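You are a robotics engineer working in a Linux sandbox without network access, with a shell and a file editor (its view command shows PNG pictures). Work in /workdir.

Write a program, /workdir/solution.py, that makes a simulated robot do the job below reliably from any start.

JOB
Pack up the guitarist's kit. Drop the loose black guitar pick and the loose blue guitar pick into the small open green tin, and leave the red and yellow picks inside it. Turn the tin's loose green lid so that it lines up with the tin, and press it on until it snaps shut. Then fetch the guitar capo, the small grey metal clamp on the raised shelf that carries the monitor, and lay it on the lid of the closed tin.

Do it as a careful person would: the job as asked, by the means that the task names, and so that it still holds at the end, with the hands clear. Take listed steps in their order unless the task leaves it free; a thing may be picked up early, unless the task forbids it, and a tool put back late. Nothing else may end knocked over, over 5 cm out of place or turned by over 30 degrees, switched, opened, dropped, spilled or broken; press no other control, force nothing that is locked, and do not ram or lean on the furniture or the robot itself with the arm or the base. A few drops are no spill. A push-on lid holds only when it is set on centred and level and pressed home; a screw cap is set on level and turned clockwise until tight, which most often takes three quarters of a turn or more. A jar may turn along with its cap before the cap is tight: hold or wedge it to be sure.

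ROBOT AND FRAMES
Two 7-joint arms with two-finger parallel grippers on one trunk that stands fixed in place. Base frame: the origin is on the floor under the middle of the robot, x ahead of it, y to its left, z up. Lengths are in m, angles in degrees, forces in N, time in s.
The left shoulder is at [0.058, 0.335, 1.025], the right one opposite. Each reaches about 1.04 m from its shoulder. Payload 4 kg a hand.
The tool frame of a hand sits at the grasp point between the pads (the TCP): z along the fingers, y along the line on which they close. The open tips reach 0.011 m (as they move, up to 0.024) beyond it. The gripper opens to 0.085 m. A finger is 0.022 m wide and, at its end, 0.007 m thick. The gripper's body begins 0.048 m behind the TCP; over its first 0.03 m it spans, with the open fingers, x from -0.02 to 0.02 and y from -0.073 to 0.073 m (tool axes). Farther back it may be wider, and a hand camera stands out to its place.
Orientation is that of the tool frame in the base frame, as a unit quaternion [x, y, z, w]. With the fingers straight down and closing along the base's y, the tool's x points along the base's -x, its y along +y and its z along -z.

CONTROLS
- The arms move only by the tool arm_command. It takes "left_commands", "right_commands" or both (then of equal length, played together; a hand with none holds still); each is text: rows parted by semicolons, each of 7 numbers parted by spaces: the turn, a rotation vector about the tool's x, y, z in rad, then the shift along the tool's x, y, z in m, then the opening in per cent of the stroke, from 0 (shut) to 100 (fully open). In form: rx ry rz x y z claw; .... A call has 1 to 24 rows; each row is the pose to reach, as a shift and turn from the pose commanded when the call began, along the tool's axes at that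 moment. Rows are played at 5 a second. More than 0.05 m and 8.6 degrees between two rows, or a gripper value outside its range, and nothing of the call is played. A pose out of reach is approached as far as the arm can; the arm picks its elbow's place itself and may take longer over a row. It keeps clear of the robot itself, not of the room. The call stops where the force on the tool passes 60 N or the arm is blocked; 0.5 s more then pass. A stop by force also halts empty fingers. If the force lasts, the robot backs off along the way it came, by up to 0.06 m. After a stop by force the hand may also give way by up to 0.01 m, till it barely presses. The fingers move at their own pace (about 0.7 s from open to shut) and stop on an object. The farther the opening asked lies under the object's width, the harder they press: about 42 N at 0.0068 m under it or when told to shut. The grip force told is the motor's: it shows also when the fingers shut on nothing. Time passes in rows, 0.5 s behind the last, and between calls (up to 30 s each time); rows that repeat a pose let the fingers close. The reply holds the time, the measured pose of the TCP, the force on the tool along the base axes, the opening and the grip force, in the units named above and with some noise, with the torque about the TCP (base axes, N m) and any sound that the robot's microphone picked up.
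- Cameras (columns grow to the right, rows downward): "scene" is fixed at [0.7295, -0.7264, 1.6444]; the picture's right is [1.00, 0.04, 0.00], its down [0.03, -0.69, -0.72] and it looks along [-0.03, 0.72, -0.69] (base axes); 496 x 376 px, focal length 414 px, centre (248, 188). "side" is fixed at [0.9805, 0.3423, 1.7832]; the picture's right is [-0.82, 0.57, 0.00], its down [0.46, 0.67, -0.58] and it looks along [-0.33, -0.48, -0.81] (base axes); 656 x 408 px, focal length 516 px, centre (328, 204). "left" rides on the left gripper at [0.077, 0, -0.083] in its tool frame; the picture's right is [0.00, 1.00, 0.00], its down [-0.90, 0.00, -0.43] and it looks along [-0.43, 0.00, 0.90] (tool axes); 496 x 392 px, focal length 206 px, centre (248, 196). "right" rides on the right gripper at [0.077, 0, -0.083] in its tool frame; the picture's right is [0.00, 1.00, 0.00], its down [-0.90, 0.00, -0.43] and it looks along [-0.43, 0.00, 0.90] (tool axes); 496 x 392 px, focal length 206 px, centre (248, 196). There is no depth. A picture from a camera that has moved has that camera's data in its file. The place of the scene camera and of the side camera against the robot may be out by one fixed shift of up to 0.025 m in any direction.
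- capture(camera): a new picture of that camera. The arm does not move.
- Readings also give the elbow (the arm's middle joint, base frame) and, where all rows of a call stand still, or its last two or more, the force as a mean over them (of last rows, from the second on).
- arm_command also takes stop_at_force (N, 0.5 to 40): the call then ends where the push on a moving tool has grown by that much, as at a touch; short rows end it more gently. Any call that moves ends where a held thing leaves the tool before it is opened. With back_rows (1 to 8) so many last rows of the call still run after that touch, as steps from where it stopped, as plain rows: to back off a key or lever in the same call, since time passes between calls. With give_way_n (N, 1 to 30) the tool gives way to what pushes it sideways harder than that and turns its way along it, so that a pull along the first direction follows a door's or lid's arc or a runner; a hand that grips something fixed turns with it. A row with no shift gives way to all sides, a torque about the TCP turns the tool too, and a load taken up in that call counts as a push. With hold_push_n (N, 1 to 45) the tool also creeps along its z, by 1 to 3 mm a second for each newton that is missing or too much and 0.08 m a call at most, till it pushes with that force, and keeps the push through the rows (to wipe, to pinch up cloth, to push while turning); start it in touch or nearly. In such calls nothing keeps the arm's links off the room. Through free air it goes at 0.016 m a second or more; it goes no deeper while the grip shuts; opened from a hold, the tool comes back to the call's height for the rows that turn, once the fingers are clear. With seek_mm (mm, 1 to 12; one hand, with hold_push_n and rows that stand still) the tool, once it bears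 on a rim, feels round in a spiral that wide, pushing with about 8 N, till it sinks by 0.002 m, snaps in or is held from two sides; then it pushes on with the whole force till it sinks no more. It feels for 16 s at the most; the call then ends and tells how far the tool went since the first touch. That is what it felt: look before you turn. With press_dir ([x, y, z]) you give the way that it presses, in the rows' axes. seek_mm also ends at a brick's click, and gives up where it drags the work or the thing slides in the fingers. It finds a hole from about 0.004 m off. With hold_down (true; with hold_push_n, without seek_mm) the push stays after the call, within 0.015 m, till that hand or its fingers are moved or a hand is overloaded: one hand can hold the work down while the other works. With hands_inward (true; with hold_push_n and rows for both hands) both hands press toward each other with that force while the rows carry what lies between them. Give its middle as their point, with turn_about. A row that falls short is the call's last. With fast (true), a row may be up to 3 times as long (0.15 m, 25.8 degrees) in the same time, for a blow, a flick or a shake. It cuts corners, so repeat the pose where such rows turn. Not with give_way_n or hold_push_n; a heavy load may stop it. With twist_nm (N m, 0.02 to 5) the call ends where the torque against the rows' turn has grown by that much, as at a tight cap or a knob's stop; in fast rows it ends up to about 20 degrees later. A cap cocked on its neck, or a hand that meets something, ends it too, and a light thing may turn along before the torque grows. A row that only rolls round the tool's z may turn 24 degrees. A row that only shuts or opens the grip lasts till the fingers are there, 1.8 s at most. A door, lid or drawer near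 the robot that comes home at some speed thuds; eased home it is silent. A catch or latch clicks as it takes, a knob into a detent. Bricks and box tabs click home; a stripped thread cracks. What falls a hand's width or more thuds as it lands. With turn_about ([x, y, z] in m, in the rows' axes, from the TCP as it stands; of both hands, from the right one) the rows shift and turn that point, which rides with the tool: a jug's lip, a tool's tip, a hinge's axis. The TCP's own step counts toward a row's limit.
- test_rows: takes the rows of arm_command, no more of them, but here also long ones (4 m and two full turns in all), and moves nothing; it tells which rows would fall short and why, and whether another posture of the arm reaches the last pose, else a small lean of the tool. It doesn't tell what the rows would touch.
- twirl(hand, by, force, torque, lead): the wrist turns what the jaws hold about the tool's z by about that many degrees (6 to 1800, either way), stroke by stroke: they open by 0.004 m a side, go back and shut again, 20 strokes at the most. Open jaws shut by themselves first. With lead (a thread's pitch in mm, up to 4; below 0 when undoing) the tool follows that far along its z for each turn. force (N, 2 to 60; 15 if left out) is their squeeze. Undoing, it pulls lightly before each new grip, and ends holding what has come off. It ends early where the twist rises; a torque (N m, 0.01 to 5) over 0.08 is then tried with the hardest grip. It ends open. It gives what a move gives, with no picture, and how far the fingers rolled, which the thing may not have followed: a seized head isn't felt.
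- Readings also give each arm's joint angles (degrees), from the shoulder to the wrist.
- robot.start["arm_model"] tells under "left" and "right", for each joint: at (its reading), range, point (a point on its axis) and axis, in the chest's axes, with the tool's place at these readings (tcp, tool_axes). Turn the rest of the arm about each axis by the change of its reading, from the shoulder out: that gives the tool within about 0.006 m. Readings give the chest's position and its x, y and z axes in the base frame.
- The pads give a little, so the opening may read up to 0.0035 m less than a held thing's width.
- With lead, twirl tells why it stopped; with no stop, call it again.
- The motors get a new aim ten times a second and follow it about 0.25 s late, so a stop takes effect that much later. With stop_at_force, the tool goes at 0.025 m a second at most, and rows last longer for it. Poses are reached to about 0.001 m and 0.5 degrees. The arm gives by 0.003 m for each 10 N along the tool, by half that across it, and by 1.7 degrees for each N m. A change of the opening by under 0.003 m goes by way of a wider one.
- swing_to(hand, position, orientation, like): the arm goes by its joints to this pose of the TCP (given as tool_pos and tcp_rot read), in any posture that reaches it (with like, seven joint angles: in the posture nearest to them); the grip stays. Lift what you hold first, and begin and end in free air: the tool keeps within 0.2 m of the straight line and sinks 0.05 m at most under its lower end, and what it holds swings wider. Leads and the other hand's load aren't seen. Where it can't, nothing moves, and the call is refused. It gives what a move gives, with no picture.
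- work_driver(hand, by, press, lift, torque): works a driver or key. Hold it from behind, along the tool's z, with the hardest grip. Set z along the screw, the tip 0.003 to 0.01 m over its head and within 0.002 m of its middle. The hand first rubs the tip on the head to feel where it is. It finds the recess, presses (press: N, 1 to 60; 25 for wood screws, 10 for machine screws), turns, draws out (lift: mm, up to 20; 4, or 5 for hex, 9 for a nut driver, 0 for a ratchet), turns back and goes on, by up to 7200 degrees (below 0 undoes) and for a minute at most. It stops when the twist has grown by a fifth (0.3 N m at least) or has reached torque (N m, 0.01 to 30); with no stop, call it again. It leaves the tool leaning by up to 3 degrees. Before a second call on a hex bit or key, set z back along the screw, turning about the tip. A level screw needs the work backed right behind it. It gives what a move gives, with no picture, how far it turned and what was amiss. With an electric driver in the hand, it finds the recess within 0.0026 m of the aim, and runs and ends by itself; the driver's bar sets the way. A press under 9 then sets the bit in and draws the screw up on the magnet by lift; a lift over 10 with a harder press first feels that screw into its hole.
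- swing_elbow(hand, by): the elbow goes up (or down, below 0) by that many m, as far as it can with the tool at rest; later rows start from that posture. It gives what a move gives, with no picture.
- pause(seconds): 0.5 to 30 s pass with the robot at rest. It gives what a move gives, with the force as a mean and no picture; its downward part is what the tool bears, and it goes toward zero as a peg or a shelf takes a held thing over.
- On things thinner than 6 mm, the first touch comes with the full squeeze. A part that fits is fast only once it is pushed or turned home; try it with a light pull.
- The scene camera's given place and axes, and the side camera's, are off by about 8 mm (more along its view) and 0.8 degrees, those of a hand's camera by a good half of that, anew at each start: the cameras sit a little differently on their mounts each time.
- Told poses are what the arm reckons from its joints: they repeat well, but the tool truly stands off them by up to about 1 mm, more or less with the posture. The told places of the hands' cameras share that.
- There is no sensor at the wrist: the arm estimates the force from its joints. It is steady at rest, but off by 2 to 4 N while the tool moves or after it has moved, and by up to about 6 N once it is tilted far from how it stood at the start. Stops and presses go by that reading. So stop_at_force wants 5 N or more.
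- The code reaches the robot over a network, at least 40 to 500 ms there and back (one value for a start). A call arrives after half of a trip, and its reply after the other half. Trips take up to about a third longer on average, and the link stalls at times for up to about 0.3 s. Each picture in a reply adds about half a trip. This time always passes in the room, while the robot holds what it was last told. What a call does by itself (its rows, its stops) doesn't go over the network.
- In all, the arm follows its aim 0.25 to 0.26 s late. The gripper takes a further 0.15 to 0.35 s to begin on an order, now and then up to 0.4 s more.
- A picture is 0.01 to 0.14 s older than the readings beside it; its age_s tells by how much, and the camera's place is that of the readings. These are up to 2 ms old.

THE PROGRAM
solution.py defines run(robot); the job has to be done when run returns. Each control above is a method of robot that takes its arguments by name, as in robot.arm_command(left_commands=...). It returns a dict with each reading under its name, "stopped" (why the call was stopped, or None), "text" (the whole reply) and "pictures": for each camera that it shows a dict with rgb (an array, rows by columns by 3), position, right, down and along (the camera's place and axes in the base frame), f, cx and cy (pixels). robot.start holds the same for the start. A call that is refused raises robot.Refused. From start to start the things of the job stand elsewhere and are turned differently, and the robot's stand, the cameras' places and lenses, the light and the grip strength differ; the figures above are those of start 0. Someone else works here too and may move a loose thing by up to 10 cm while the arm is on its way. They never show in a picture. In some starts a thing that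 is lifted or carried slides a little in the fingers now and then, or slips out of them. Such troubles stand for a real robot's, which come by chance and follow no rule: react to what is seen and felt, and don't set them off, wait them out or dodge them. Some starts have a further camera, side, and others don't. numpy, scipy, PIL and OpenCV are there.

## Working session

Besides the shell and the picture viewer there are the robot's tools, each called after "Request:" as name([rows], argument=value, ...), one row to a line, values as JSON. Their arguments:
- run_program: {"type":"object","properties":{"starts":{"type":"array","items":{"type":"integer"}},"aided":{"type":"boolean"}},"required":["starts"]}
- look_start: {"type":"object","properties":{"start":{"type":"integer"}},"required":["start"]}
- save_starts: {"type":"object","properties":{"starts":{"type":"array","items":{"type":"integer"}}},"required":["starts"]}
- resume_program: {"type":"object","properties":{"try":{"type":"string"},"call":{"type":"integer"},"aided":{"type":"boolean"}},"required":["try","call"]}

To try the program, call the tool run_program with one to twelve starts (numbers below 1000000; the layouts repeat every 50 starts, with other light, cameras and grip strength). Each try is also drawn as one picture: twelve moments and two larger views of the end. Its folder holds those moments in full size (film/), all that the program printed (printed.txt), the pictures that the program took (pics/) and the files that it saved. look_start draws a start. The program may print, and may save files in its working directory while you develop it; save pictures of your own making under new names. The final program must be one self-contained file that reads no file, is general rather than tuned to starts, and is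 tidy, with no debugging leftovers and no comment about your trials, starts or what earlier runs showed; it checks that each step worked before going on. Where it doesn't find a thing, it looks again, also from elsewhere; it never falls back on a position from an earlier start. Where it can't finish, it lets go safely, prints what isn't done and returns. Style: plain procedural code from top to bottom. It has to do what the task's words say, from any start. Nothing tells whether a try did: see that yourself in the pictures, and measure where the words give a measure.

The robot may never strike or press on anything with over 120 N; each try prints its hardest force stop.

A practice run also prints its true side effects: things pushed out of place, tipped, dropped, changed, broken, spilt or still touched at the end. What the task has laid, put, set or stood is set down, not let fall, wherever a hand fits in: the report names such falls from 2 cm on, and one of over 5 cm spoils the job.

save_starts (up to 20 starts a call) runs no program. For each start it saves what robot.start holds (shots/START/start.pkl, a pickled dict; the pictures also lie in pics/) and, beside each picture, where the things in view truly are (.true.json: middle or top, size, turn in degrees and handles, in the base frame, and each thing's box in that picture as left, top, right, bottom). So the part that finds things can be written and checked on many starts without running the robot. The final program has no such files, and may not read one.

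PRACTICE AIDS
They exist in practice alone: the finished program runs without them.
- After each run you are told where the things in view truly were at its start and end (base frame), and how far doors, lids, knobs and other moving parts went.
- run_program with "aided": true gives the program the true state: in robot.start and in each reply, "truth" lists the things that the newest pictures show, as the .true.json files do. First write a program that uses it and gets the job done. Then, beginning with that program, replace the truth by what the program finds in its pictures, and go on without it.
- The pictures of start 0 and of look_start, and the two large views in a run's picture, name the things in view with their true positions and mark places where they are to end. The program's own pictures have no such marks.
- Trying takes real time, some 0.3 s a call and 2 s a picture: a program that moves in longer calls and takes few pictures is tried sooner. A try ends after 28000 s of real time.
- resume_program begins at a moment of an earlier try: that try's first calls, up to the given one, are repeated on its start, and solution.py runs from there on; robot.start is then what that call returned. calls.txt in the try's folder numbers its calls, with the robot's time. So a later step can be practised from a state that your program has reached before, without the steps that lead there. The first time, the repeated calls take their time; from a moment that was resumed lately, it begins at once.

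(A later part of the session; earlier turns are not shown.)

```bash
cd /workdir; cat motion.py
```

```text
"""Packs the guitarist's kit: two picks into the tin, the lid pressed on, the capo laid on top."""
import contextlib
import functools
import itertools

import cv2
import numpy as np
from scipy.spatial.transform import Rotation

# A thing's place is [x, y, z of its top, heading of its long axis]; metres and degrees.
DESK, SHELF = 0.82, 0.975
TIN = np.array([0.082, 0.062, 0.020])
LID = np.array([0.086, 0.066, 0.008])
BAR = np.array([0.070, 0.015, 0.016])
PICK_HEIGHT, TIN_FLOOR, CLOSED_TOP = 0.0012, DESK + 0.004, DESK + 0.022
CAPO_MIDDLE, CAPO_WIDTH = 0.0195, 0.048
SIZES = {'tin': TIN, 'lid': LID, 'closed tin': np.array([0.086, 0.066, 0.022]),
         'black': (0.024, 0.02), 'blue': (0.024, 0.02)}
KEYS, KEYBOARD_LENGTH = DESK + 0.009, 0.44
# Areas in which things are looked for (ranges of x and y), and the grid on which they are mapped.
WORK_AREA = ((0.502, 0.92), (-0.35, 0.55))
WHOLE_DESK = ((0.502, 0.96), (-0.55, 0.55))
SHELF_AREA = ((0.93, 1.10), (-0.55, 0.05))
CELL = 0.0015
# The desk's wood in white light: greenness and blueness.
WOOD = (-0.146, -0.276)
# Ways to pinch a pick by its rim: turn from its axis, width, middle (toward the tip, to the left), best lean.
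PINCHES = ((0, 0.0254, 0, 0, 17), (66.3, 0.021, -0.00615, -0.00115, 42), (-66.3, 0.021, -0.00615, 0.00115, 42))
# Tall furniture (place, length and width), with y counted from the keyboard's left end:
# the rack with the shelf, its cheek, the drawer unit and its knob.
FURNITURE = (((1.125, 0, SHELF, 0), (0.40, 2.0)), ((0.99, 0.529, SHELF, 0), (0.20, 0.04)),
             ((0.962, 0.792, 0.982, 0), (0.40, 0.50)), ((0.762, 0.67, 0.92, 0), (0.05, 0.10)))
# Sidesteps (x, y) by which a way is led round the furniture.
SIDESTEPS = ((0, -0.04), (-0.04, 0), (0, -0.08), (-0.07, -0.07), (0, -0.14), (-0.14, 0), (-0.14, -0.14))
# Poses from which the desk is seen (x, y, heading, lean); the first six cover all of it.
LOOKOUTS = ((0.47, 0.27, 0, 25), (0.58, 0.27, 0, 25), (0.68, 0.25, 0, 30),
            (0.47, -0.03, 0, 25), (0.58, -0.03, 0, 25), (0.68, -0.03, 0, 30),
            (0.50, 0.40, -20, 30), (0.52, 0.12, -30, 20), (0.68, 0.12, -15, 35), (0.52, -0.18, 25, 30),
            (0.70, -0.22, 15, 35), (0.72, -0.34, -10, 35), (0.56, -0.38, 0, 25))
LOOKOUT_HEIGHT = DESK + 0.135
SHELF_LOOKOUTS = ((0.84, -0.30), (0.87, -0.16), (0.88, -0.38))
# How far a tin that is out of reach is pulled nearer for each degree that it is turned.
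PULL = 0.0015
# The leans at which an overturned capo is gripped and let go again.
TURNING_OVER = (58, -55)
# How a lid that was let go may rest (height, slopes along and across it): beside the tin, on its rim, or leaning on it.
LID_RESTS = ((0.008, (0, 0)), (0.027, (0, 0)),
             (0.028, (0.14, 0)), (0.028, (-0.14, 0)), (0.028, (0, 0.16)), (0.028, (0, -0.16)),
             (0.021, (0.26, 0)), (0.021, (-0.26, 0)), (0.021, (0, 0.33)), (0.021, (0, -0.33)))
# The way of the lid's low corner from the tin's: mm along both walls, mm up, and how far the lid is tipped.
HOOKING = ((-5, 14, 0), (-5, 10, 0.35), (-5, 6, 0.7), (-5, 2, 1), (-5, -2, 1), (-5, -5, 1), (-5, -5, 1),
           (-2, -5, 1), (1, -5, 1), (3.5, -5, 1),
           (3.7, -5, 0.8), (3.9, -5, 0.6), (4.1, -4.8, 0.4), (4.3, -4.5, 0.2), (4.5, -4.2, 0), (4.5, -4.2, 0))
# How far the lid is tipped along and across: where there is room, enough for one that has drooped in the fingers.
TIPPING, LEAST_TIPPING = (11, 7), (5.5, 7)

SHOULDER = {'left': np.array([0.058, 0.335, 1.025]), 'right': np.array([0.058, -0.335, 1.025])}
WRIST_REACH = 0.712
# Joint angles of an arm with its elbow up and nothing twisted.
EASY_POSTURE = [0, 5, 0, 100, 0, 68, 0]
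FULL_GAP = 0.085
UP = np.array([0.0, 0.0, 1.0])

state = {}


# ---------------------------------------------------------------- geometry

def unit(az):
    return np.array([np.cos(np.radians(az)), np.sin(np.radians(az)), 0.0])


def wrap(angle, period=360):
    return (angle + period / 2) % period - period / 2


def apart(a, b):
    return np.hypot(a[0] - b[0], a[1] - b[1])


def at_height(place, z):
    return np.array([place[0], place[1], z])


def heading_to(start, end):
    return np.degrees(np.arctan2(end[1] - start[1], end[0] - start[0]))


def bearing(hand, pos):
    return heading_to(SHOULDER[hand], pos)


def frame(az, lean, roll=0):
    """Tool axes with the fingers leaning toward heading az and the camera on top; roll lifts the left jaw."""
    lean, roll = np.radians([lean, roll])
    y = unit(az - 90) * np.cos(roll) - UP * np.sin(roll)
    z = unit(az) * np.sin(lean) + np.cross(unit(az), y) * np.cos(lean)
    return np.column_stack([np.cross(y, z), y, z])


def tip_length(gap):
    """How far the fingertips stand out beyond the TCP; they move on an arc."""
    return np.sqrt(0.0572 ** 2 - (gap / 2 - 0.005) ** 2) - 0.0329


def toe(az, lean, gap):
    """From the TCP to the middle between the two lowest corners of the fingertips."""
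    return frame(az, lean) @ [-0.011, 0, tip_length(gap)]


def in_reach(hand, pos, az, lean, roll=0):
    wrist = pos - 0.31 * frame(az, lean, roll)[:, 2]
    return np.linalg.norm(wrist - SHOULDER[hand]) < WRIST_REACH and abs(wrap(az - bearing(hand, pos))) < 140


@functools.lru_cache
def hand_points(gap):
    """Points on the outside of fingers, gripper, camera and wrist, in the tool frame."""
    points = []
    for back, outs, half in ((0, (0, 0.008), 0.011), (0.008, (0, 0.008), 0.011), (0.017, (0, 0.015), 0.0135),
                             (0.028, (0, 0.018), 0.0135), (0.039, (0, 0.014, 0.028), 0.02),
                             (0.052, (0, 0.016, 0.033), 0.02)):
        points += [(x, side * (gap / 2 + out), tip_length(gap) - back)
                   for x in (-half, 0, half) for out in outs for side in (-1, 1)]
    points += [(x, y, z) for x in (-0.02, 0.02) for y in np.linspace(-0.07, 0.07, 7) for z in (-0.05, -0.07)]
    points += [(x, y, z) for x, z in ((0.07, -0.075), (0.096, -0.072), (0.108, -0.095)) for y in (-0.022, 0, 0.022)]
    points += [(0.08, y, z) for y in (-0.045, 0, 0.045) for z in (-0.14, -0.18)]
    points += [0.047 * unit(a) - back * UP for a in range(0, 360, 45) for back in np.arange(0.09, 0.34, 0.03)]
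    return np.array(points)


def clearance(pos, az, lean, gap, boxes):
    """Least distance between the hand and upright boxes; negative inside one."""
    points = pos + hand_points(gap) @ frame(az, lean).T
    least = 1.0
    for place, size in boxes:
        rel = points - place[:3]
        out = np.column_stack([abs(rel @ unit(place[3])) - size[0] / 2,
                               abs(rel @ unit(place[3] + 90)) - size[1] / 2, rel[:, 2]])
        least = min(least, (np.linalg.norm(np.maximum(out, 0), axis=1) + np.minimum(out.max(axis=1), 0)).min())
    return least


def furniture():
    """The furniture, placed by the keyboard; until that is seen, as near as it can stand."""
    end = max((place[1] + size[1] / 2 for place, size in state['keyboard']), default=-0.16)
    return [(np.add(place, [0, end, 0, 0]), size) for place, size in FURNITURE]


def reachable(hand, pos, az, lean, above=0):
    """Whether the open hand gets to this pose, and to the one so far above it, clear of the furniture."""
    return all(in_reach(hand, each, az, lean) and clearance(each, az, lean, FULL_GAP, furniture()) > 0.006
               for each in (pos + above * UP, pos))


def crowding(pos, az, lean, gap, but):
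    """Cost of coming near the furniture or any known thing except the one named."""
    things = [(place, SIZES[name]) for name, place in state['places'].items() if name != but] + state['keyboard']
    return (max(0, 0.004 - clearance(pos, az, lean, gap, things)) * 1000
            + max(0, 0.02 - clearance(pos, az, lean, gap, furniture())) * 200)


def outside(points, place, size):
    """How far points (x, y) lie outside a thing's footprint; negative inside."""
    rel = np.asarray(points)[..., :2] - place[:2]
    return np.maximum(abs(rel @ unit(place[3])[:2]) - size[0] / 2, abs(rel @ unit(place[3] + 90)[:2]) - size[1] / 2)


def level_axes(heading):
    return np.array([unit(heading)[:2], unit(heading + 90)[:2]])


def rim(place, size):
    """Points (x, y) round a box's footprint."""
    return place[:2] + rectangle(size)[:, 0] @ level_axes(place[3])


def overlap(place, size, other, other_size):
    """How far one thing's outline reaches into another's footprint; negative if they are apart."""
    return -outside(rim(place, size), other, other_size).min()


def on_tin(lid):
    """Whether a lid at this place must lie or lean on the tin."""
    tin = state['places'].get('tin')
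    return tin is not None and (overlap(lid, LID, tin, TIN) > 0.005 or apart(lid, tin) < 0.03)


def desk_grid(z):
    return [np.array([x, y, z]) for x in np.arange(0.54, 0.85, 0.03) for y in np.arange(-0.32, 0.42, 0.03)]


def on_keys(point, margin):
    return any(outside(point, *box) < margin for box in state['keyboard'])


def free_desk(point):
    """Whether a thing let go over this point would lie on the desk, beside the keyboard and off the furniture."""
    return (point[0] > WORK_AREA[0][0] + 0.015 and not on_keys(point, 0.03)
            and all(outside(point, *box) > 0.095 for box in furniture()))


def facing(place, az):
    """The direction of a thing's long axis that is nearest to az."""
    return az + wrap(place[3] - az, 180)


def around(place, reach):
    return (place[0] - reach, place[0] + reach), (place[1] - reach, place[1] + reach)


# ---------------------------------------------------------------- arms

def read(hand, what):
    return np.array(state['reply'][f'{hand}_{what}'])


def tcp(hand):
    return read(hand, 'tool_pos') - state[hand]['too_high'] * UP


def tool_pose(hand):
    return tcp(hand), Rotation.from_quat(read(hand, 'tcp_rot')).as_matrix()


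def adopt(hand, pos, axes):
    """Takes this as the pose that the hand was last told."""
    az = np.degrees(np.arctan2(axes[0, 1], -axes[1, 1]))
    lean, roll = np.degrees(np.arcsin([axes[:, 2] @ unit(az), -axes[2, 1]]))
    state[hand].update(pos=pos, axes=axes, lean=lean, roll=roll, az=bearing(hand, pos) + wrap(az - bearing(hand, pos)))


def play(hand, poses, **options):
    """Leads a hand through poses (position, axes); tells whether it got to the last one."""
    arm = state[hand]
    for first in range(0, len(poses), 24):
        part = poses[first:first + 24]
        rows = [[*Rotation.from_matrix(arm['axes'].T @ axes).as_rotvec(), *(arm['axes'].T @ (pos - arm['pos'])),
                 min(100, arm['gap'] / 0.000851)] for pos, axes in part]
        text = ';'.join(' '.join(f'{value:.5f}' for value in row) for row in rows)
        state['reply'] = state['robot'].arm_command(**{f'{hand}_commands': text}, **options)
        trace(hand, part[-1], options)#DEBUG
        state['snapped'] |= 'snap' in state['reply']['text']
        pos, axes = tool_pose(hand)
        astray = np.linalg.norm(pos - part[-1][0]) > 0.012 or np.linalg.norm(axes - part[-1][1]) > 0.1
        if state['reply']['stopped'] or astray or 'hold_push_n' in options:
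            if astray and not state['reply']['stopped']: say('ASTRAY')#DEBUG
            adopt(hand, pos, axes)
            return False
        adopt(hand, *part[-1])
    return True


def steps_along(corners, step):
    """Poses (x, y, z, heading, lean, roll) at short steps from each corner of a way to the next."""
    poses = []
    for start, goal in zip(corners, corners[1:]):
        count = np.ceil(max(0.5, np.linalg.norm((goal - start)[:3]) / step, np.linalg.norm((goal - start)[3:]) / 7.5))
        poses += list(np.linspace(start, goal, int(count) + 1)[1:])
    return poses


def route(start, goal, gap):
    """The corners of a way, straight unless the furniture is in it, and whether it draws very near to that."""
    def room(poses):
        return min(clearance(pose[:3], *pose[3:5], gap, furniture()) for pose in poses)
    ways = [[start, goal]]
    for sidestep in SIDESTEPS:
        first, last = np.array([start, goal]) + [*sidestep, 0, 0, 0, 0]
        ways += [[start, last, last, goal], [start, first, first, goal], [start, first, first, last, last, goal]]
    enough = min(0.02, room([start, goal]) - 0.002)
    way = next((way for way in ways if room(steps_along(way, 0.01)) > enough), ways[0])
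    return way, room(steps_along(way, 0.01)) < min(0.006, room([start]) - 0.001)


def move(hand, pos=None, az=None, lean=None, gap=None, roll=0, step=0.04, hold=0, **options):
    """Goes to a pose, of which what is None stays, and gently where it may touch; tells whether it got there."""
    arm = state[hand]
    start = np.array([*arm['pos'], arm['az'], arm['lean'], arm['roll']])
    goal = np.array([*(arm['pos'] if pos is None else pos), arm['az'] if az is None else az,
                     arm['lean'] if lean is None else lean, roll])
    goal[3] = bearing(hand, goal) + wrap(goal[3] - bearing(hand, goal))
    arm['gap'] = arm['gap'] if gap is None else gap
    way, tight = route(start, goal, arm['gap'])
    if len(way) > 2 or tight: say('ROUTE', [(c - start)[:3] for c in way[1:]], tight)#DEBUG
    if tight:
        options.setdefault('stop_at_force', 8)
    return play(hand, [(pose[:3], frame(*pose[3:])) for pose in steps_along(way, step) + [goal] * hold], **options)


def aim(hand, pos):
    """The pose to command so that the hand, with its present offset, ends over pos."""
    return pos + at_height(state[hand]['pos'] - tcp(hand), 0)


def rise(hand, by, **options):
    return move(hand, state[hand]['pos'] + by * UP, **options)


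def lift_clear(hand, z):
    """Raises an empty hand to at least this height."""
    for _ in range(2):
        if state[hand]['pos'][2] < z - 0.002:
            move(hand, at_height(state[hand]['pos'], z))


def feel_down(hand, pos, **options):
    """Sinks slowly toward pos until it touches; returns how far above pos it ended."""
    move(hand, pos, step=0.003, stop_at_force=5, **options)
    return tcp(hand)[2] - pos[2]


def touch_desk(hand, pos):
    """Feels for the desk, due at pos, and corrects the height that the arm reckons; tells whether the way was free."""
    arm = state[hand]
    error = feel_down(hand, pos - 0.009 * UP) - 0.009
    if abs(arm['too_high'] + error) > 0.0055:
        return error < 0
    arm.update(too_high=arm['too_high'] + error, pos=arm['pos'] - error * UP)
    say('HEIGHT', hand, round(arm['too_high'] * 1000, 1))#DEBUG
    return True


def twist(hand):
    """How far the joints that turn the arm about itself have wound up; the last one may go farther."""
    return (abs(read(hand, 'joint angles')[::2]) - [0, 0, 0, 55]).max()


def unwind(hand):
    """Swings the arm into an easy posture with the hand staying where it is."""
    arm = state[hand]
    position = arm['pos'] + arm['too_high'] * UP
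    with contextlib.suppress(state['robot'].Refused):
        state['reply'] = state['robot'].swing_to(hand=hand, position=position.tolist(), like=EASY_POSTURE,
                                                 orientation=Rotation.from_matrix(arm['axes']).as_quat().tolist())
        say('UNWIND', hand, state['reply']['stopped'], read(hand, 'joint angles'))#DEBUG
        if state['reply']['stopped']:
            adopt(hand, *tool_pose(hand))


def park(hand):
    if not state[hand]['parked']:
        lift_clear(hand, DESK + 0.08)
        move(hand, [0.40, 0.46 if hand == 'left' else -0.46, 1.10], 0, 15)
        state[hand]['parked'] = True
        if twist(hand) > 50:
            unwind(hand)


def travel(hand, pos, az, lean, gap):
    """Brings an empty hand to a pose over the desk, with the other arm out of the way; anew if the arm winds up."""
    park('right' if hand == 'left' else 'left')
    arm = state[hand]
    for again in (False, True):
        if again:
            park(hand)
        arm['parked'] = False
        if apart(arm['pos'], pos) > 0.03 or abs(wrap(arm['az'] - az)) > 25:
            lift_clear(hand, DESK + 0.07)
            if pos[2] < DESK + 0.07:
                move(hand, at_height(pos, DESK + 0.07), az, lean, gap)
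        move(hand, pos, az, lean, gap, hold=1)
        if twist(hand) < 95:
            break


def carry(hand, pos, az, lean, holds, step=0.025):
    """Moves a held thing to a pose, going on after a stop while it is still held; tells whether it got there."""
    for _ in range(4):
        if move(hand, pos, az, lean, step=step, hold=1) or not holds(hand):
            return holds(hand)
    return False


def carry_over_desk(hand, pos, az, lean, holds, avoid):
    """Carries a thing at a level, by a way round the things to avoid where the straight one crosses them."""
    arm = state[hand]
    start, options = arm['pos'], []
    for via in [(start + pos) / 2] + desk_grid(pos[2]):
        way = np.concatenate([np.linspace(start, via, 20), np.linspace(via, pos, 20)])
        lengths = np.linalg.norm(np.diff(way, axis=0), axis=1)
        over = sum(lengths[outside(way[1:], place, size) < 0.025].sum() for place, size in avoid)
        share = lengths[:19].sum() / max(lengths.sum(), 0.001)
        turn = wrap(arm['az'] - bearing(hand, start)) * (1 - share) + wrap(az - bearing(hand, pos)) * share
        pose = via, bearing(hand, via) + turn, arm['lean'] + share * (lean - arm['lean'])
        if not options or reachable(hand, *pose):
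            options.append((lengths.sum() + 8 * over + 0.02 * bool(options), pose))
    detour = min(options, key=lambda option: option[0])
    return (detour is options[0] or carry(hand, *detour[1], holds)) and carry(hand, pos, az, lean, holds)


def stand_off(hand, pos, az, lean, distance):
    """A pose short of this one and facing it, from which the place is seen past a thing held well over the desk."""
    options = []
    for aside in range(-120, 121, 15):
        spot, heading = pos - distance * unit(az + aside), az + 0.4 * aside
        cost = (abs(aside) / 100 + 3 * apart(spot, state[hand]['pos'])
                + 40 * max(0, 0.55 - spot[0]) + 3 * on_keys(spot, 0.03))
        options.append((cost + 5 * (not reachable(hand, spot, heading, lean)), spot, heading))
    return min(options, key=lambda option: option[0])[1:]
```

```bash
cd /workdir; cat seeing.py; cat exp.sh; cat e30.py; cat build.sh
```

```text
# ---------------------------------------------------------------- pictures

def make_view(picture, tool, gap):
    """A picture as brightness, greenness and blueness, with its camera in the frame of the tool."""
    red, green, blue = np.log(picture['rgb'].astype(np.float32) + 8).transpose(2, 0, 1)
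    axes = np.column_stack([picture['right'], picture['down'], picture['along']])
    return {'image': np.dstack([(red + green + blue) / 3, green - red, blue - green]), 'hidden': 0, 'smooth': {},
            'f': picture['f'], 'centre': np.array([picture['cx'], picture['cy']]) - 0.5, 'tool': tool, 'gap': gap,
            'eye': tool[1].T @ (np.array(picture['position']) - tool[0]), 'axes': tool[1].T @ axes}


def project(view, points):
    """Pixels of points given in the tool frame."""
    rel = (points - view['eye']) @ view['axes']
    return view['centre'] + view['f'] * rel[..., :2] / np.maximum(rel[..., 2:], 0.001)


def to_pixels(view, points, places):
    """Pixels of a thing's points (along it, to its left and maybe up) for each of several places."""
    x, y, z, heading = (column.reshape(-1, *[1] * (points.ndim - 1)) for column in np.transpose(places))
    cos, sin = np.cos(np.radians(heading)), np.sin(np.radians(heading))
    along, left, up = points[..., 0], points[..., 1], points[..., 2:].sum(axis=-1)
    world = np.stack([x + cos * along - sin * left, y + sin * along + cos * left, z + up], axis=-1)
    return project(view, (world - view['tool'][0]) @ view['tool'][1])


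def sample(view, pixels, blur):
    """The smoothed picture at these pixels; NaN where it shows nothing."""
    if blur not in view['smooth']:
        view['smooth'][blur] = cv2.GaussianBlur(view['image'], (0, 0), blur) + view['hidden']
    flat = np.clip(pixels, -9, 9999).reshape(len(pixels), -1, 2).astype(np.float32)
    values = cv2.remap(view['smooth'][blur], flat, None, cv2.INTER_LINEAR, borderValue=(np.nan,) * 3)
    return values.reshape(*pixels.shape[:-1], 3)


def hide(view, pixels):
    """Leaves the area spanned by these pixels out of a view."""
    hull = cv2.convexHull(np.round(pixels).astype(np.int32).reshape(-1, 2))
    covered = cv2.dilate(cv2.fillConvexPoly(np.zeros(view['image'].shape[:2], np.uint8), hull, 1), np.ones((5, 5)))
    view.update(hidden=view['hidden'] + np.where(covered, np.nan, 0).astype(np.float32)[..., None], smooth={})


def hide_gripper(view):
    tip, half = tip_length(view['gap']), view['gap'] / 2
    pad = [(x, half + out, tip - back) for x in (-0.011, 0.011)
           for out, back in ((0, 0), (0.008, 0), (0.015, 0.009), (0, 0.038), (0.02, 0.038))]
    links = [(x, y, z) for x in (-0.014, 0.02)
             for y, z in ((half + 0.002, tip - 0.036), (half + 0.031, tip - 0.038), (0.074, -0.07), (0.005, -0.09))]
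    body = [(x, y, z) for x, z in ((0.02, -0.055), (0.04, -0.08)) for y in (0, 0.04)]
    for part in (pad, links, body):
        for side in (-1, 1):
            hide(view, project(view, np.array(part) * [1, side, 1]))


def pieces(corners, length):
    """Cuts the line through these corners into pieces of about this length."""
    cuts = [np.linspace(a, b, 1 + max(1, round(np.linalg.norm(b - a) / length))) for a, b in zip(corners, corners[1:])]
    return np.concatenate([np.stack([cut[:-1], cut[1:]], axis=1) for cut in cuts])


def edge_steps(view, ends, blur):
    """Colour on the left minus colour on the right of line pieces, given by their ends in pixels."""
    along = ends[..., 1:, :] - ends[..., :1, :]
    left = along[..., ::-1] * [1, -1] / (np.linalg.norm(along, axis=-1, keepdims=True) + 1e-9) * max(1, blur)
    line = ends[..., :1, :] + along * np.linspace(0.1, 0.9, 5)[:, None]
    return (sample(view, line + left, blur) - sample(view, line - left, blur)).mean(axis=-2)


def any_contrast(steps):
    return np.linalg.norm(steps * [10, 20, 10], axis=-1)


def green_contrast(steps):
    return np.maximum(steps[..., 1], 0) * 30


def box_contrast(steps):
    """Mostly green against the ground; where the metal mirrors the desk, any edge has to do."""
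    return green_contrast(steps) + any_contrast(steps) / 3


def edge_score(strengths):
    return np.nan_to_num(np.log1p(strengths ** 2), nan=0.7).mean(axis=-1)


def best_fit(score, middle, spans, steps):
    """The numbers that score best: a grid on the blurred picture, then ever finer ones on the sharp picture."""
    steps = np.array(steps, float)
    counts = np.round(np.array(spans) / steps)
    for blur in (1.6, 0.8, 0.8, 0.8, 0.8, 0.8):
        lines = [mid + step * np.arange(-count, count + 1) for mid, step, count in zip(middle, steps, counts)]
        grid = np.stack(np.meshgrid(*lines), axis=-1).reshape(-1, len(lines))
        scores = np.concatenate([score(grid[first:first + 2000], blur) for first in range(0, len(grid), 2000)])
        middle, steps, counts = grid[scores.argmax()], steps * 0.5, np.minimum(counts, 2)
    return middle


def pad_edges(gap):
    """The visible edges of the finger pads, in the tool frame."""
    edges = (((10.4, 7, 0.8), (10.4, 1.5, 0.8), 3), ((8, 0, 0.8), (-8, 0, 0.8), 8), ((-10.4, 0, 4), (-10.4, 0, 34), 8),
             ((10.4, 7.7, 3), (10.4, 7.7, 34), 11), ((10.4, 2.2, 3), (10.4, 2.2, 34), 11))
    millimetres = np.concatenate([pieces(np.array([a, b]), length) for a, b, length in edges])
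    one = millimetres * [0.001, 0.001, -0.001] + [0, gap / 2, tip_length(gap)]
    return np.concatenate([one, one * [1, -1, 1]])


def fit_mount(views):
    """Shift and roll of a hand's camera on its mount, from where the finger pads appear."""
    def score(mounts, blur):
        total = 0
        for view in views:
            pixels = project(view, pad_edges(view['gap']) - mounts[:, None, None, :3]) - view['centre']
            pixels += np.radians(mounts[:, 3, None, None, None]) * pixels[..., ::-1] * [1, -1]
            total += edge_score(np.linalg.norm(8 * edge_steps(view, view['centre'] + pixels, blur), axis=-1))
        return total
    rough = best_fit(score, np.zeros(4), (0.016, 0.016, 0.018, 0), (0.0012, 0.0012, 0.002, 1))
    return best_fit(score, rough, (0.002, 0.002, 0.003, 1.6), (0.001, 0.001, 0.0015, 0.8))


def fit_cast(views):
    """The colour cast of a hand's camera, from the wood of the desk."""
    colours = np.concatenate([from_above(view, DESK, ((0.52, 0.9), (-0.05, 0.32)))[1] for view in views])
    return np.float32([0, *(np.nanmedian(colours[..., 1:], axis=(0, 1)) - WOOD)])


def corrected(view, mount, cast):
    """The view as a camera without these faults would give it, with the gripper left out."""
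    turn = Rotation.from_rotvec([0, 0, np.radians(mount[3])]).as_matrix()
    view = dict(view, eye=view['eye'] + mount[:3], axes=view['axes'] @ turn, image=view['image'] - cast)
    hide_gripper(view)
    return view


# ---------------------------------------------------------------- finding things

def rectangle(size):
    return pieces(np.array([(1, 1), (-1, 1), (-1, -1), (1, -1), (1, 1)]) * size[:2] / 2, 0.008)


def pick_outline():
    arcs = (((0.0096, 0), 0.0031, (-66, 0, 66)),
            ((-0.0088, 0.0072), 0.0039, (66, 123, 180)),
            ((-0.0088, -0.0072), 0.0039, (180, 237, 294)))
    corners = [middle + 1.06 * radius * unit(angle)[:2] for middle, radius, angles in arcs for angle in angles]
    return pieces(np.array(corners + corners[:1]), 0.006)


def capo_outline(upright):
    """Edges of the capo's bar, frame and blocks. Overturned, it shows its whole frame and lies aslant on a block."""
    lines = [([(-7, 33), (-7, -31), (-3, -35.5), (3, -35.5), (7, -31), (7, 33), (5, 35.5), (-5, 35.5), (-7, 33)],
              0 if upright else -16)]
    if upright:
        lines += [([(9, -36.5), (22, -36.5), (31, -32), (36, -23)], -6), ([(12, -28), (24, -27)], -6),
                  ([(37, 28), (41, 0)], -6), ([(27, 28), (31, 0)], -6),
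                  ([(25, 29), (39, 29), (39, 44), (25, 44), (25, 29)], 2),
                  ([(20, -18), (36, -18), (36, -2), (20, -2), (20, -18)], 7)]
    else:
        lines += [([(9, -36.5), (22, -36.5), (31, -32), (36, -23), (41, 0), (36, 28)], -8),
                  ([(12, -28), (22, -28), (27, -22), (31, 0), (27, 28)], -8), ([(23, 29), (23, 44), (35, 44)], -8)]
    edges = np.concatenate([pieces(np.array([(*corner, up) for corner in corners]) / 1000, 0.012)
                            for corners, up in lines])
    if not upright:
        aslant = Rotation.from_euler('y', 21, degrees=True).as_matrix()
        edges = (edges + [0, 0, BAR[2]]) * [1, -1, -1] @ aslant + 0.003 * UP
    return edges - [CAPO_MIDDLE, 0, 0]


def silhouette(view, outline, height, places):
    """An upright thing's outline in pixels: its top edge, or its foot where a wall shows."""
    top, foot = to_pixels(view, outline, places), to_pixels(view, outline, places - np.array([0, 0, height, 0]))
    along, down = top[..., 1, :] - top[..., 0, :], foot[..., 0, :] - top[..., 0, :]
    return np.where((along[..., 0] * down[..., 1] > along[..., 1] * down[..., 0])[..., None, None], foot, top)


def fit_outline(view, outline, height, contrast, guess, spans, steps):
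    """The place near the guess where the outline lies best on edges, and the colour steps along it."""
    def steps_at(places, blur):
        return edge_steps(view, silhouette(view, outline, height, places), blur)
    place = best_fit(lambda places, blur: edge_score(contrast(steps_at(places, blur))), guess, spans, steps)
    return place, steps_at(place[None], 1.6)[0]


def from_above(view, z, area):
    """The view on a level plane: grid points (x, y) over the area and their colours."""
    points = np.stack(np.meshgrid(np.arange(*area[0], CELL), np.arange(*area[1], CELL), indexing='ij'), axis=-1)
    return points, sample(view, to_pixels(view, points, [[0, 0, z, 0]])[0], 0.8)


def blurred(values, reach):
    """Local mean of a map over what is known of it."""
    weight = cv2.GaussianBlur(np.isfinite(values).astype(np.float32), (0, 0), reach / CELL)
    return cv2.GaussianBlur(np.nan_to_num(values).astype(np.float32), (0, 0), reach / CELL) / np.maximum(weight, 0.2)


def peaks(points, strength, least, spacing, count):
    """What a grid holds at the highest local maxima of a map."""
    strength = np.nan_to_num(strength).astype(np.float32)
    top = (strength >= cv2.dilate(strength, np.ones((round(2 * spacing / CELL) + 1,) * 2))) & (strength > least)
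    return points[top][np.argsort(-strength[top])[:count]]


def colours_at(view, points, place):
    """The colours of those points of a thing that can be seen."""
    colours = sample(view, to_pixels(view, points, place[None]), 0.8).reshape(-1, 3)
    return colours[np.isfinite(colours[:, 0])]


def sharp_edges(view, outline, place):
    return any_contrast(edge_steps(view, to_pixels(view, outline, place[None]), 0.8))[0]


def find_picks(view, z, area, least):
    """The black and blue picks that a view shows at this height, as (quality, name, place)."""
    outline, found = pick_outline(), []
    points, colours = from_above(view, z, area)
    spots = (blurred(colours, 0.003) - blurred(colours, 0.011)) * np.isfinite(colours)
    dark, bluish = -spots[..., 0], spots[..., 1] + spots[..., 2]
    for seed in [seed for cue in (dark, bluish) for seed in peaks(points, cue, 0.08, 0.009, 40)]:
        place, steps = fit_outline(view, outline, 0, any_contrast, [*seed, z, 0],
                                   (0.006, 0.006, 0, 60), (0.002, 0.002, 1, 12))
        if np.mean(any_contrast(steps) > 0.7) < 0.7:
            continue
        # The outline nearly repeats every third of a turn about its centroid.
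        thirds = [place + [*(0.0026 * (unit(place[3] + turn) - unit(place[3]))), turn] for turn in (0, 120, -120)]
        fits = [fit_outline(view, outline, 0, any_contrast, guess, (0.002, 0.002, 0, 8), (0.001, 0.001, 1, 4))
                for guess in thirds]
        place, steps = max(fits, key=lambda fit: edge_score(sharp_edges(view, outline, fit[0])))
        inner, outer = (colours_at(view, np.multiply.outer(scales, outline), place)
                        for scales in ((0.2, 0.45, 0.7), (1.5, 1.7)))
        if np.isnan(steps).mean() > 0.15 or min(len(inner), len(outer)) < 10 or not area[0][0] < place[0] < area[0][1]:
            continue
        colour, ground = np.median(inner, axis=0), np.median(outer, axis=0)
        unevenness = np.percentile(any_contrast(inner - colour), 80) + np.median(any_contrast(outer - ground))
        quality = np.nanpercentile(any_contrast(steps), 15) / (unevenness + 0.3)
        if colour[1] > 0.15 or (colour[0] > ground[0] and colour[2] > 0):
            found.append((quality, 'blue', place))
        elif colour[1] > -0.35 and colour[2] > -0.55 and colour[0] < ground[0] + 0.1:
            found.append((quality, 'black', place))
    return [pick for pick in found if pick[0] > least]


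def fit_box(view, name, guess, spans, steps, least_seen, slope=(0, 0), enough=1):
    """The green box near a guess, as a list of one (quality, name, place) or of none."""
    outline = rectangle(SIZES[name])
    outline = np.dstack([outline, outline @ slope])
    # The closed tin's wall may look like the desk, which leaves the edge of its top to go by.
    for height in (SIZES[name][2], 0) if name == 'closed tin' else (SIZES[name][2],):
        place, edges = fit_outline(view, outline, height, box_contrast, guess, spans, steps)
        seen = np.isfinite(edges[:, 1]).mean()
        good, green = (box_contrast(edges) > 1.3).mean(), (green_contrast(edges) > 1.3).mean()
        if seen > least_seen and good > min(0.84 * seen, enough) and green > 0.55 * seen:
            return [(good, name, place)]
    return []


def plausible(boxes, vivid_points):
    """Those boxes that stand clear of keys and furniture, and show the red or yellow pick only if they are the tin."""
    return [(quality, name, place) for quality, name, place in boxes
            if all(outside(place, *thing) > 0.02 for thing in furniture() + state['keyboard'])
            and (name == 'tin') == (outside(vivid_points, place, TIN) < (-0.006 if name == 'tin' else -0.018)).any()]


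def find_boxes(view):
    """The open tin, told by its red and yellow picks, and the lid or the closed tin."""
    points, colours = from_above(view, DESK + 0.012, np.add(WORK_AREA, (-0.06, 0.02)))
    shown = np.isfinite(colours[..., 1])
    if shown.mean() < 0.01:
        return []
    vivid = shown & (blurred(np.maximum(-colours[..., 1], -colours[..., 2]), 0.003) > 0.55)
    green = shown & (blurred(colours[..., 1], 0.002) > np.percentile(colours[shown, 1], 35) + 0.13)
    seeds = list(peaks(points, blurred(green | vivid, 0.018), 0.45, 0.03, 6))
    may_lean = state['cover'] == 'lid' and state['lid_handled']
    if may_lean and 'tin' in state['places']:
        off_tin = outside(points, state['places']['tin'], TIN) > 0.004
        beside = peaks(points, blurred(green & off_tin, 0.018), 0.45, 0.03, 6)
        seeds += [seed for seed in beside if all(apart(seed, other) > 0.01 for other in seeds)]
    found = []
    for seed in seeds:
        name = 'tin' if vivid[np.linalg.norm(points - seed, axis=-1) < 0.038].any() else state['cover']
        box = fit_box(view, name, [*seed, DESK + SIZES[name][2], 0], (0.024, 0.024, 0, 90), (0.003, 0.003, 1, 5), 0.65)
        box = plausible(box, points[vivid])
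        if may_lean and (not box or name == 'lid' and on_tin(box[0][2])):
            box = [fit for z, slope in LID_RESTS
                   for fit in fit_box(view, 'lid', [*seed, DESK + z, 0],
                                      (0.032, 0.032, 0, 90), (0.004, 0.004, 1, 6), 0.65, slope)]
            box = plausible(box, points[vivid])
            box = [fit for fit in box if (fit[2][2] > DESK + 0.01) == on_tin(fit[2])] or box
        found += box
    return found


def key_patches(view):
    """The points (x, y) of each large bluish and busy patch on the desk."""
    points, colours = from_above(view, KEYS, WORK_AREA)
    busy = blurred(abs(colours[..., 0] - blurred(colours[..., 0], 0.004)), 0.008) > 0.13
    keys = busy & (blurred(colours[..., 2], 0.004) > -0.05) & (blurred(colours[..., 1], 0.004) < 0.04)
    count, labels = cv2.connectedComponents(cv2.morphologyEx(keys.astype(np.uint8), cv2.MORPH_OPEN, np.ones((21, 21))))
    patches = [points[labels == label] for label in range(1, count)]
    return [patch for patch in patches if len(patch) * CELL ** 2 > 0.006]


def find_keyboard(views):
    """The keyboard, of which the left end shows, as a list of one (place, size) or of none."""
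    patches = [patch for view in views for patch in key_patches(view)]
    if not patches:
        return []
    patch = max(patches, key=len)
    (near, _), (far, left) = patch.min(axis=0), patch.max(axis=0)
    return [(np.array([(near + far) / 2, left - KEYBOARD_LENGTH / 2, KEYS, 0]), (far - near, KEYBOARD_LENGTH))]


def outline_guesses(view, outline, plain, z, area):
    """Places where an outline lies on edges and the plain points lie on none, out of a whole area and all headings."""
    points, colours = from_above(view, z, area)
    slope_x, slope_y = np.gradient(cv2.GaussianBlur(colours, (0, 0), 0.7), axis=(0, 1))
    edges = [np.log1p(np.minimum(any_contrast(2 * (slope_y * x - slope_x * y)), 3) ** 2)
             for x, y, _ in map(unit, range(0, 180, 10))]
    edges = [np.pad(cv2.GaussianBlur(np.nan_to_num(edge, nan=0.7).astype(np.float32), (0, 0), 0.8), 45)
             for edge in edges]
    rows, columns = points.shape[:2]
    totals = np.zeros((72, rows, columns), np.float32)
    for turn, total in enumerate(totals):
        axes = level_axes(5 * turn)
        terms = [((a + b) / 2, np.degrees(np.arctan2(*(b - a)[::-1])), 1) for a, b in outline[..., :2] @ axes]
        for point, direction, weight in terms + [(point, 5 * turn, -1) for point in plain @ axes]:
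            row, column = np.round(point / CELL).astype(int) + 45
            total += weight * edges[round(direction / 10) % 18][row:row + rows, column:column + columns]
    places = np.dstack([points, np.full((rows, columns), z), 5 * totals.argmax(axis=0)])
    return peaks(places, totals.max(axis=0), 0.85 * len(outline), 0.008, 16)


def find_capo(view, z, area, least=1.52):
    """The capo with its bar's top at this height. Its heading is from bar to frame; a fifth number is 1 if upright."""
    bar = np.array([(across - CAPO_MIDDLE, along)
                    for across in (-0.003, 0, 0.003) for along in np.linspace(-0.028, 0.028, 29)])
    dim, found = np.median(view['image'][..., 0]) - 0.6, []
    for upright in (True,) if z > SHELF else (True, False):
        outline = capo_outline(upright)
        lever = np.linspace((0.0165, 0, -0.006), (0.0125, 0.028, -0.006), 15) * (1 if upright else [1, -1, -1.2])
        for guess in outline_guesses(view, outline, bar[29:58:2], z, area):
            place, _ = fit_outline(view, outline, 0, any_contrast, guess, (0.004, 0.004, 0, 4), (0.002, 0.002, 1, 2))
            colours, on_lever = colours_at(view, bar, place), colours_at(view, lever, place)
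            if len(colours) < 40 or len(on_lever) < 4:
                continue
            grey = np.median(colours, axis=0)
            smooth = (np.percentile(abs(np.diff(colours[:, 0])), 80) < 0.2
                      and abs(np.diff(on_lever[:, 0])).mean() < 0.123)
            just_keys = on_keys(place, 0.01) and (grey[0] < dim or np.median(on_lever[:, 2]) > 0.15)
            quality = edge_score(np.minimum(sharp_edges(view, outline, place), 3))
            if quality > least and smooth and -0.2 < grey[1] < 0.01 and grey[2] > -0.3 and not just_keys:
                found.append((quality + 0.1 * upright, 'capo', np.append(place, upright)))
    return found


def best(found, name):
    """The place of the surest sighting of a thing, or None."""
    sightings = [sighting for sighting in found if sighting[1] == name]
    return max(sightings, key=lambda sighting: sighting[0])[2] if sightings else None
#!/bin/sh
cd /workdir; cat motion.py fake.py seeing.py job.py $1 > solution.py; python3 -m py_compile solution.py

_seat_lid = seat_lid
DROOP = 6
def seat_lid(hand, lid, tin):
    # the program believes in a lid that is level, while the hand is turned so that the real one droops about its near end
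    global play
    arm = state[hand]; az0 = arm['az']
    near = lid[:3] - 0.035 * unit(az0)
    near_tool = arm['axes'].T @ (near - arm['pos'])
    turn = Rotation.from_rotvec(np.radians(DROOP) * (arm['axes'].T @ unit(az0 + 90))).as_matrix()
    real = play
    def drooped(hand, poses, **options):
        if options.get('stop_at_force') == 9:
            poses = [(pos + axes @ (near_tool - turn @ near_tool), axes @ turn) for pos, axes in poses]
        return real(hand, poses, **options)
    play = drooped
    try: return _seat_lid(hand, lid, tin)
    finally: play = real

def pack(todo):
    survey(); state['loose'] = []
    for n in ('black', 'blue'): state['places'].pop(n, None)
    state['snapped'] = False
    for _ in range(3):
        if not (known('lid') and known('tin')): return
        plan = plan_lid(state['places']['tin'])
        if plan is None: print('no plan'); return
        put_lid_on(*plan)
        if state['lid_handled']: break
    print('RESULT', plan, state['snapped'])
#!/bin/sh
cd /workdir
if [ "$1" = final ]; then cat motion.py seeing.py job.py | grep -v '#DEBUG$' | sed 's/#FINAL //' > solution.py
else cat motion.py fake.py seeing.py job.py > solution.py; fi
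python3 -m py_compile solution.py && wc -l solution.py
```

```bash
cd /workdir; ls runs/100_start838; tail -30 runs/100_start838/calls.txt | cut -c1-220; cat runs/100_start838/printed.txt; cat fake.py | head -80; ls runs | tail -20
```

```text
calls.txt
film
film.png
pics
printed.txt
solution.py
124 271.0 s arm_command
125 274.6 s arm_command
126 276.4 s arm_command
127 277.5 s arm_command
128 280.2 s arm_command
129 280.3 s capture
130 283.7 s arm_command
131 284.7 s arm_command
132 284.9 s capture
133 286.1 s arm_command
134 287.8 s arm_command
135 288.8 s arm_command
136 289.0 s capture
137 291.1 s arm_command
138 293.8 s arm_command
139 294.9 s arm_command
140 296.7 s arm_command
141 298.4 s arm_command
142 300.0 s arm_command
143 300.2 s capture
144 302.4 s arm_command
145 306.1 s arm_command
146 307.5 s arm_command
147 308.8 s arm_command
148 309.6 s arm_command
149 310.5 s arm_command
150 314.8 s arm_command
151 319.3 s arm_command
152 319.5 s capture
153 326.4 s arm_command
Not done: lid pressed on, capo on the lid
import pickle,sys
np.set_printoptions(precision=4,suppress=True,linewidth=200)
LOG=[]; TXT=open('trace.txt','w')
def say(*a): print(*a,file=TXT,flush=True)
def trace(hand,goal,options):
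    r=state['reply']; ax=goal[1]; az=np.degrees(np.arctan2(ax[0,1],-ax[1,1])); goal=np.array([*goal[0],az,np.degrees(np.arctan2(ax[:,2]@unit(az),-ax[2,2]))])
    if r.get('truth'): state['truth']=r['truth']
    extra=[l for l in r['text'].split('\n') if not l.startswith(('left','right','chest','time','stopped'))]
    st=r['stopped'] and ('TOUCH' if 'as much as was asked' in r['stopped'] else r['stopped'][:110])
    say('  %s t=%.0f'%(hand[0],r['time']),goal[:3],'%.0f %.0f'%tuple(goal[3:]),'err',((tcp(hand)-goal[:3])*1000).round(1),'F',r[hand+'_force'],'g',r[hand+'_finger_gap'],r[hand+'_finger_force'],st or '',extra or '',{k:v for k,v in options.items() if k!='press_dir'} or '','J',[round(a) for a in r[hand+'_joint angles']])
def log_view(hand,picture,reply):
    if 'heard' in reply.get('text',''): say('CAPTURE HEARD',reply['text'])
    f=sys._getframe(2); tag=f.f_code.co_name
    if tag=='look': tag=f.f_back.f_code.co_name
    if tag=='look_past_capo': tag='bring_capo'
    LOG.append(dict(pic=picture,hand=hand,tag=tag,gap=float(read(hand,'finger_gap')),force=float(read(hand,'finger_force')),pose=tool_pose(hand),truth=state.get('truth'),mount=state[hand].get('mount'),cast=state[hand].get('cast'),places={k:v.copy() for k,v in state['places'].items()}))
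    say('LOOK',len(LOG)-1,hand,tag)
def report(seen):
    for n,p in seen.items():
        msg=''
        ts=[t for t in state.get('truth') or [] if t['name']=={'tin':'pick tin','lid':'tin lid','closed tin':'tin lid','capo':'guitar capo'}.get(n,'guitar pick')]
        if ts and p is not None:
            t=min(ts,key=lambda t:apart(t['centre'],p)); pick=t['name']=='guitar pick'
            msg='off %s z %.1f turn %.1f tilt %s'%(((p[:2]-t['centre'][:2])*1000).round(1),(p[2]-t['foot_top_z'][1])*1000,wrap(p[3]-t['yaw']+(90 if pick else -90),360 if pick or n=='capo' else 180),t['tilt'])
        say('   saw',n,p,msg)
def dump(): pickle.dump(LOG,open('log.pkl','wb'))
099_start737
099_start740
099_start741
099_start744
099_start746
100_start748
100_start749
100_start801
100_start813
100_start817
100_start823
100_start827
100_start833
100_start837
100_start838
100_start842
100_start845
101_start838
102_start838
103_start838
```

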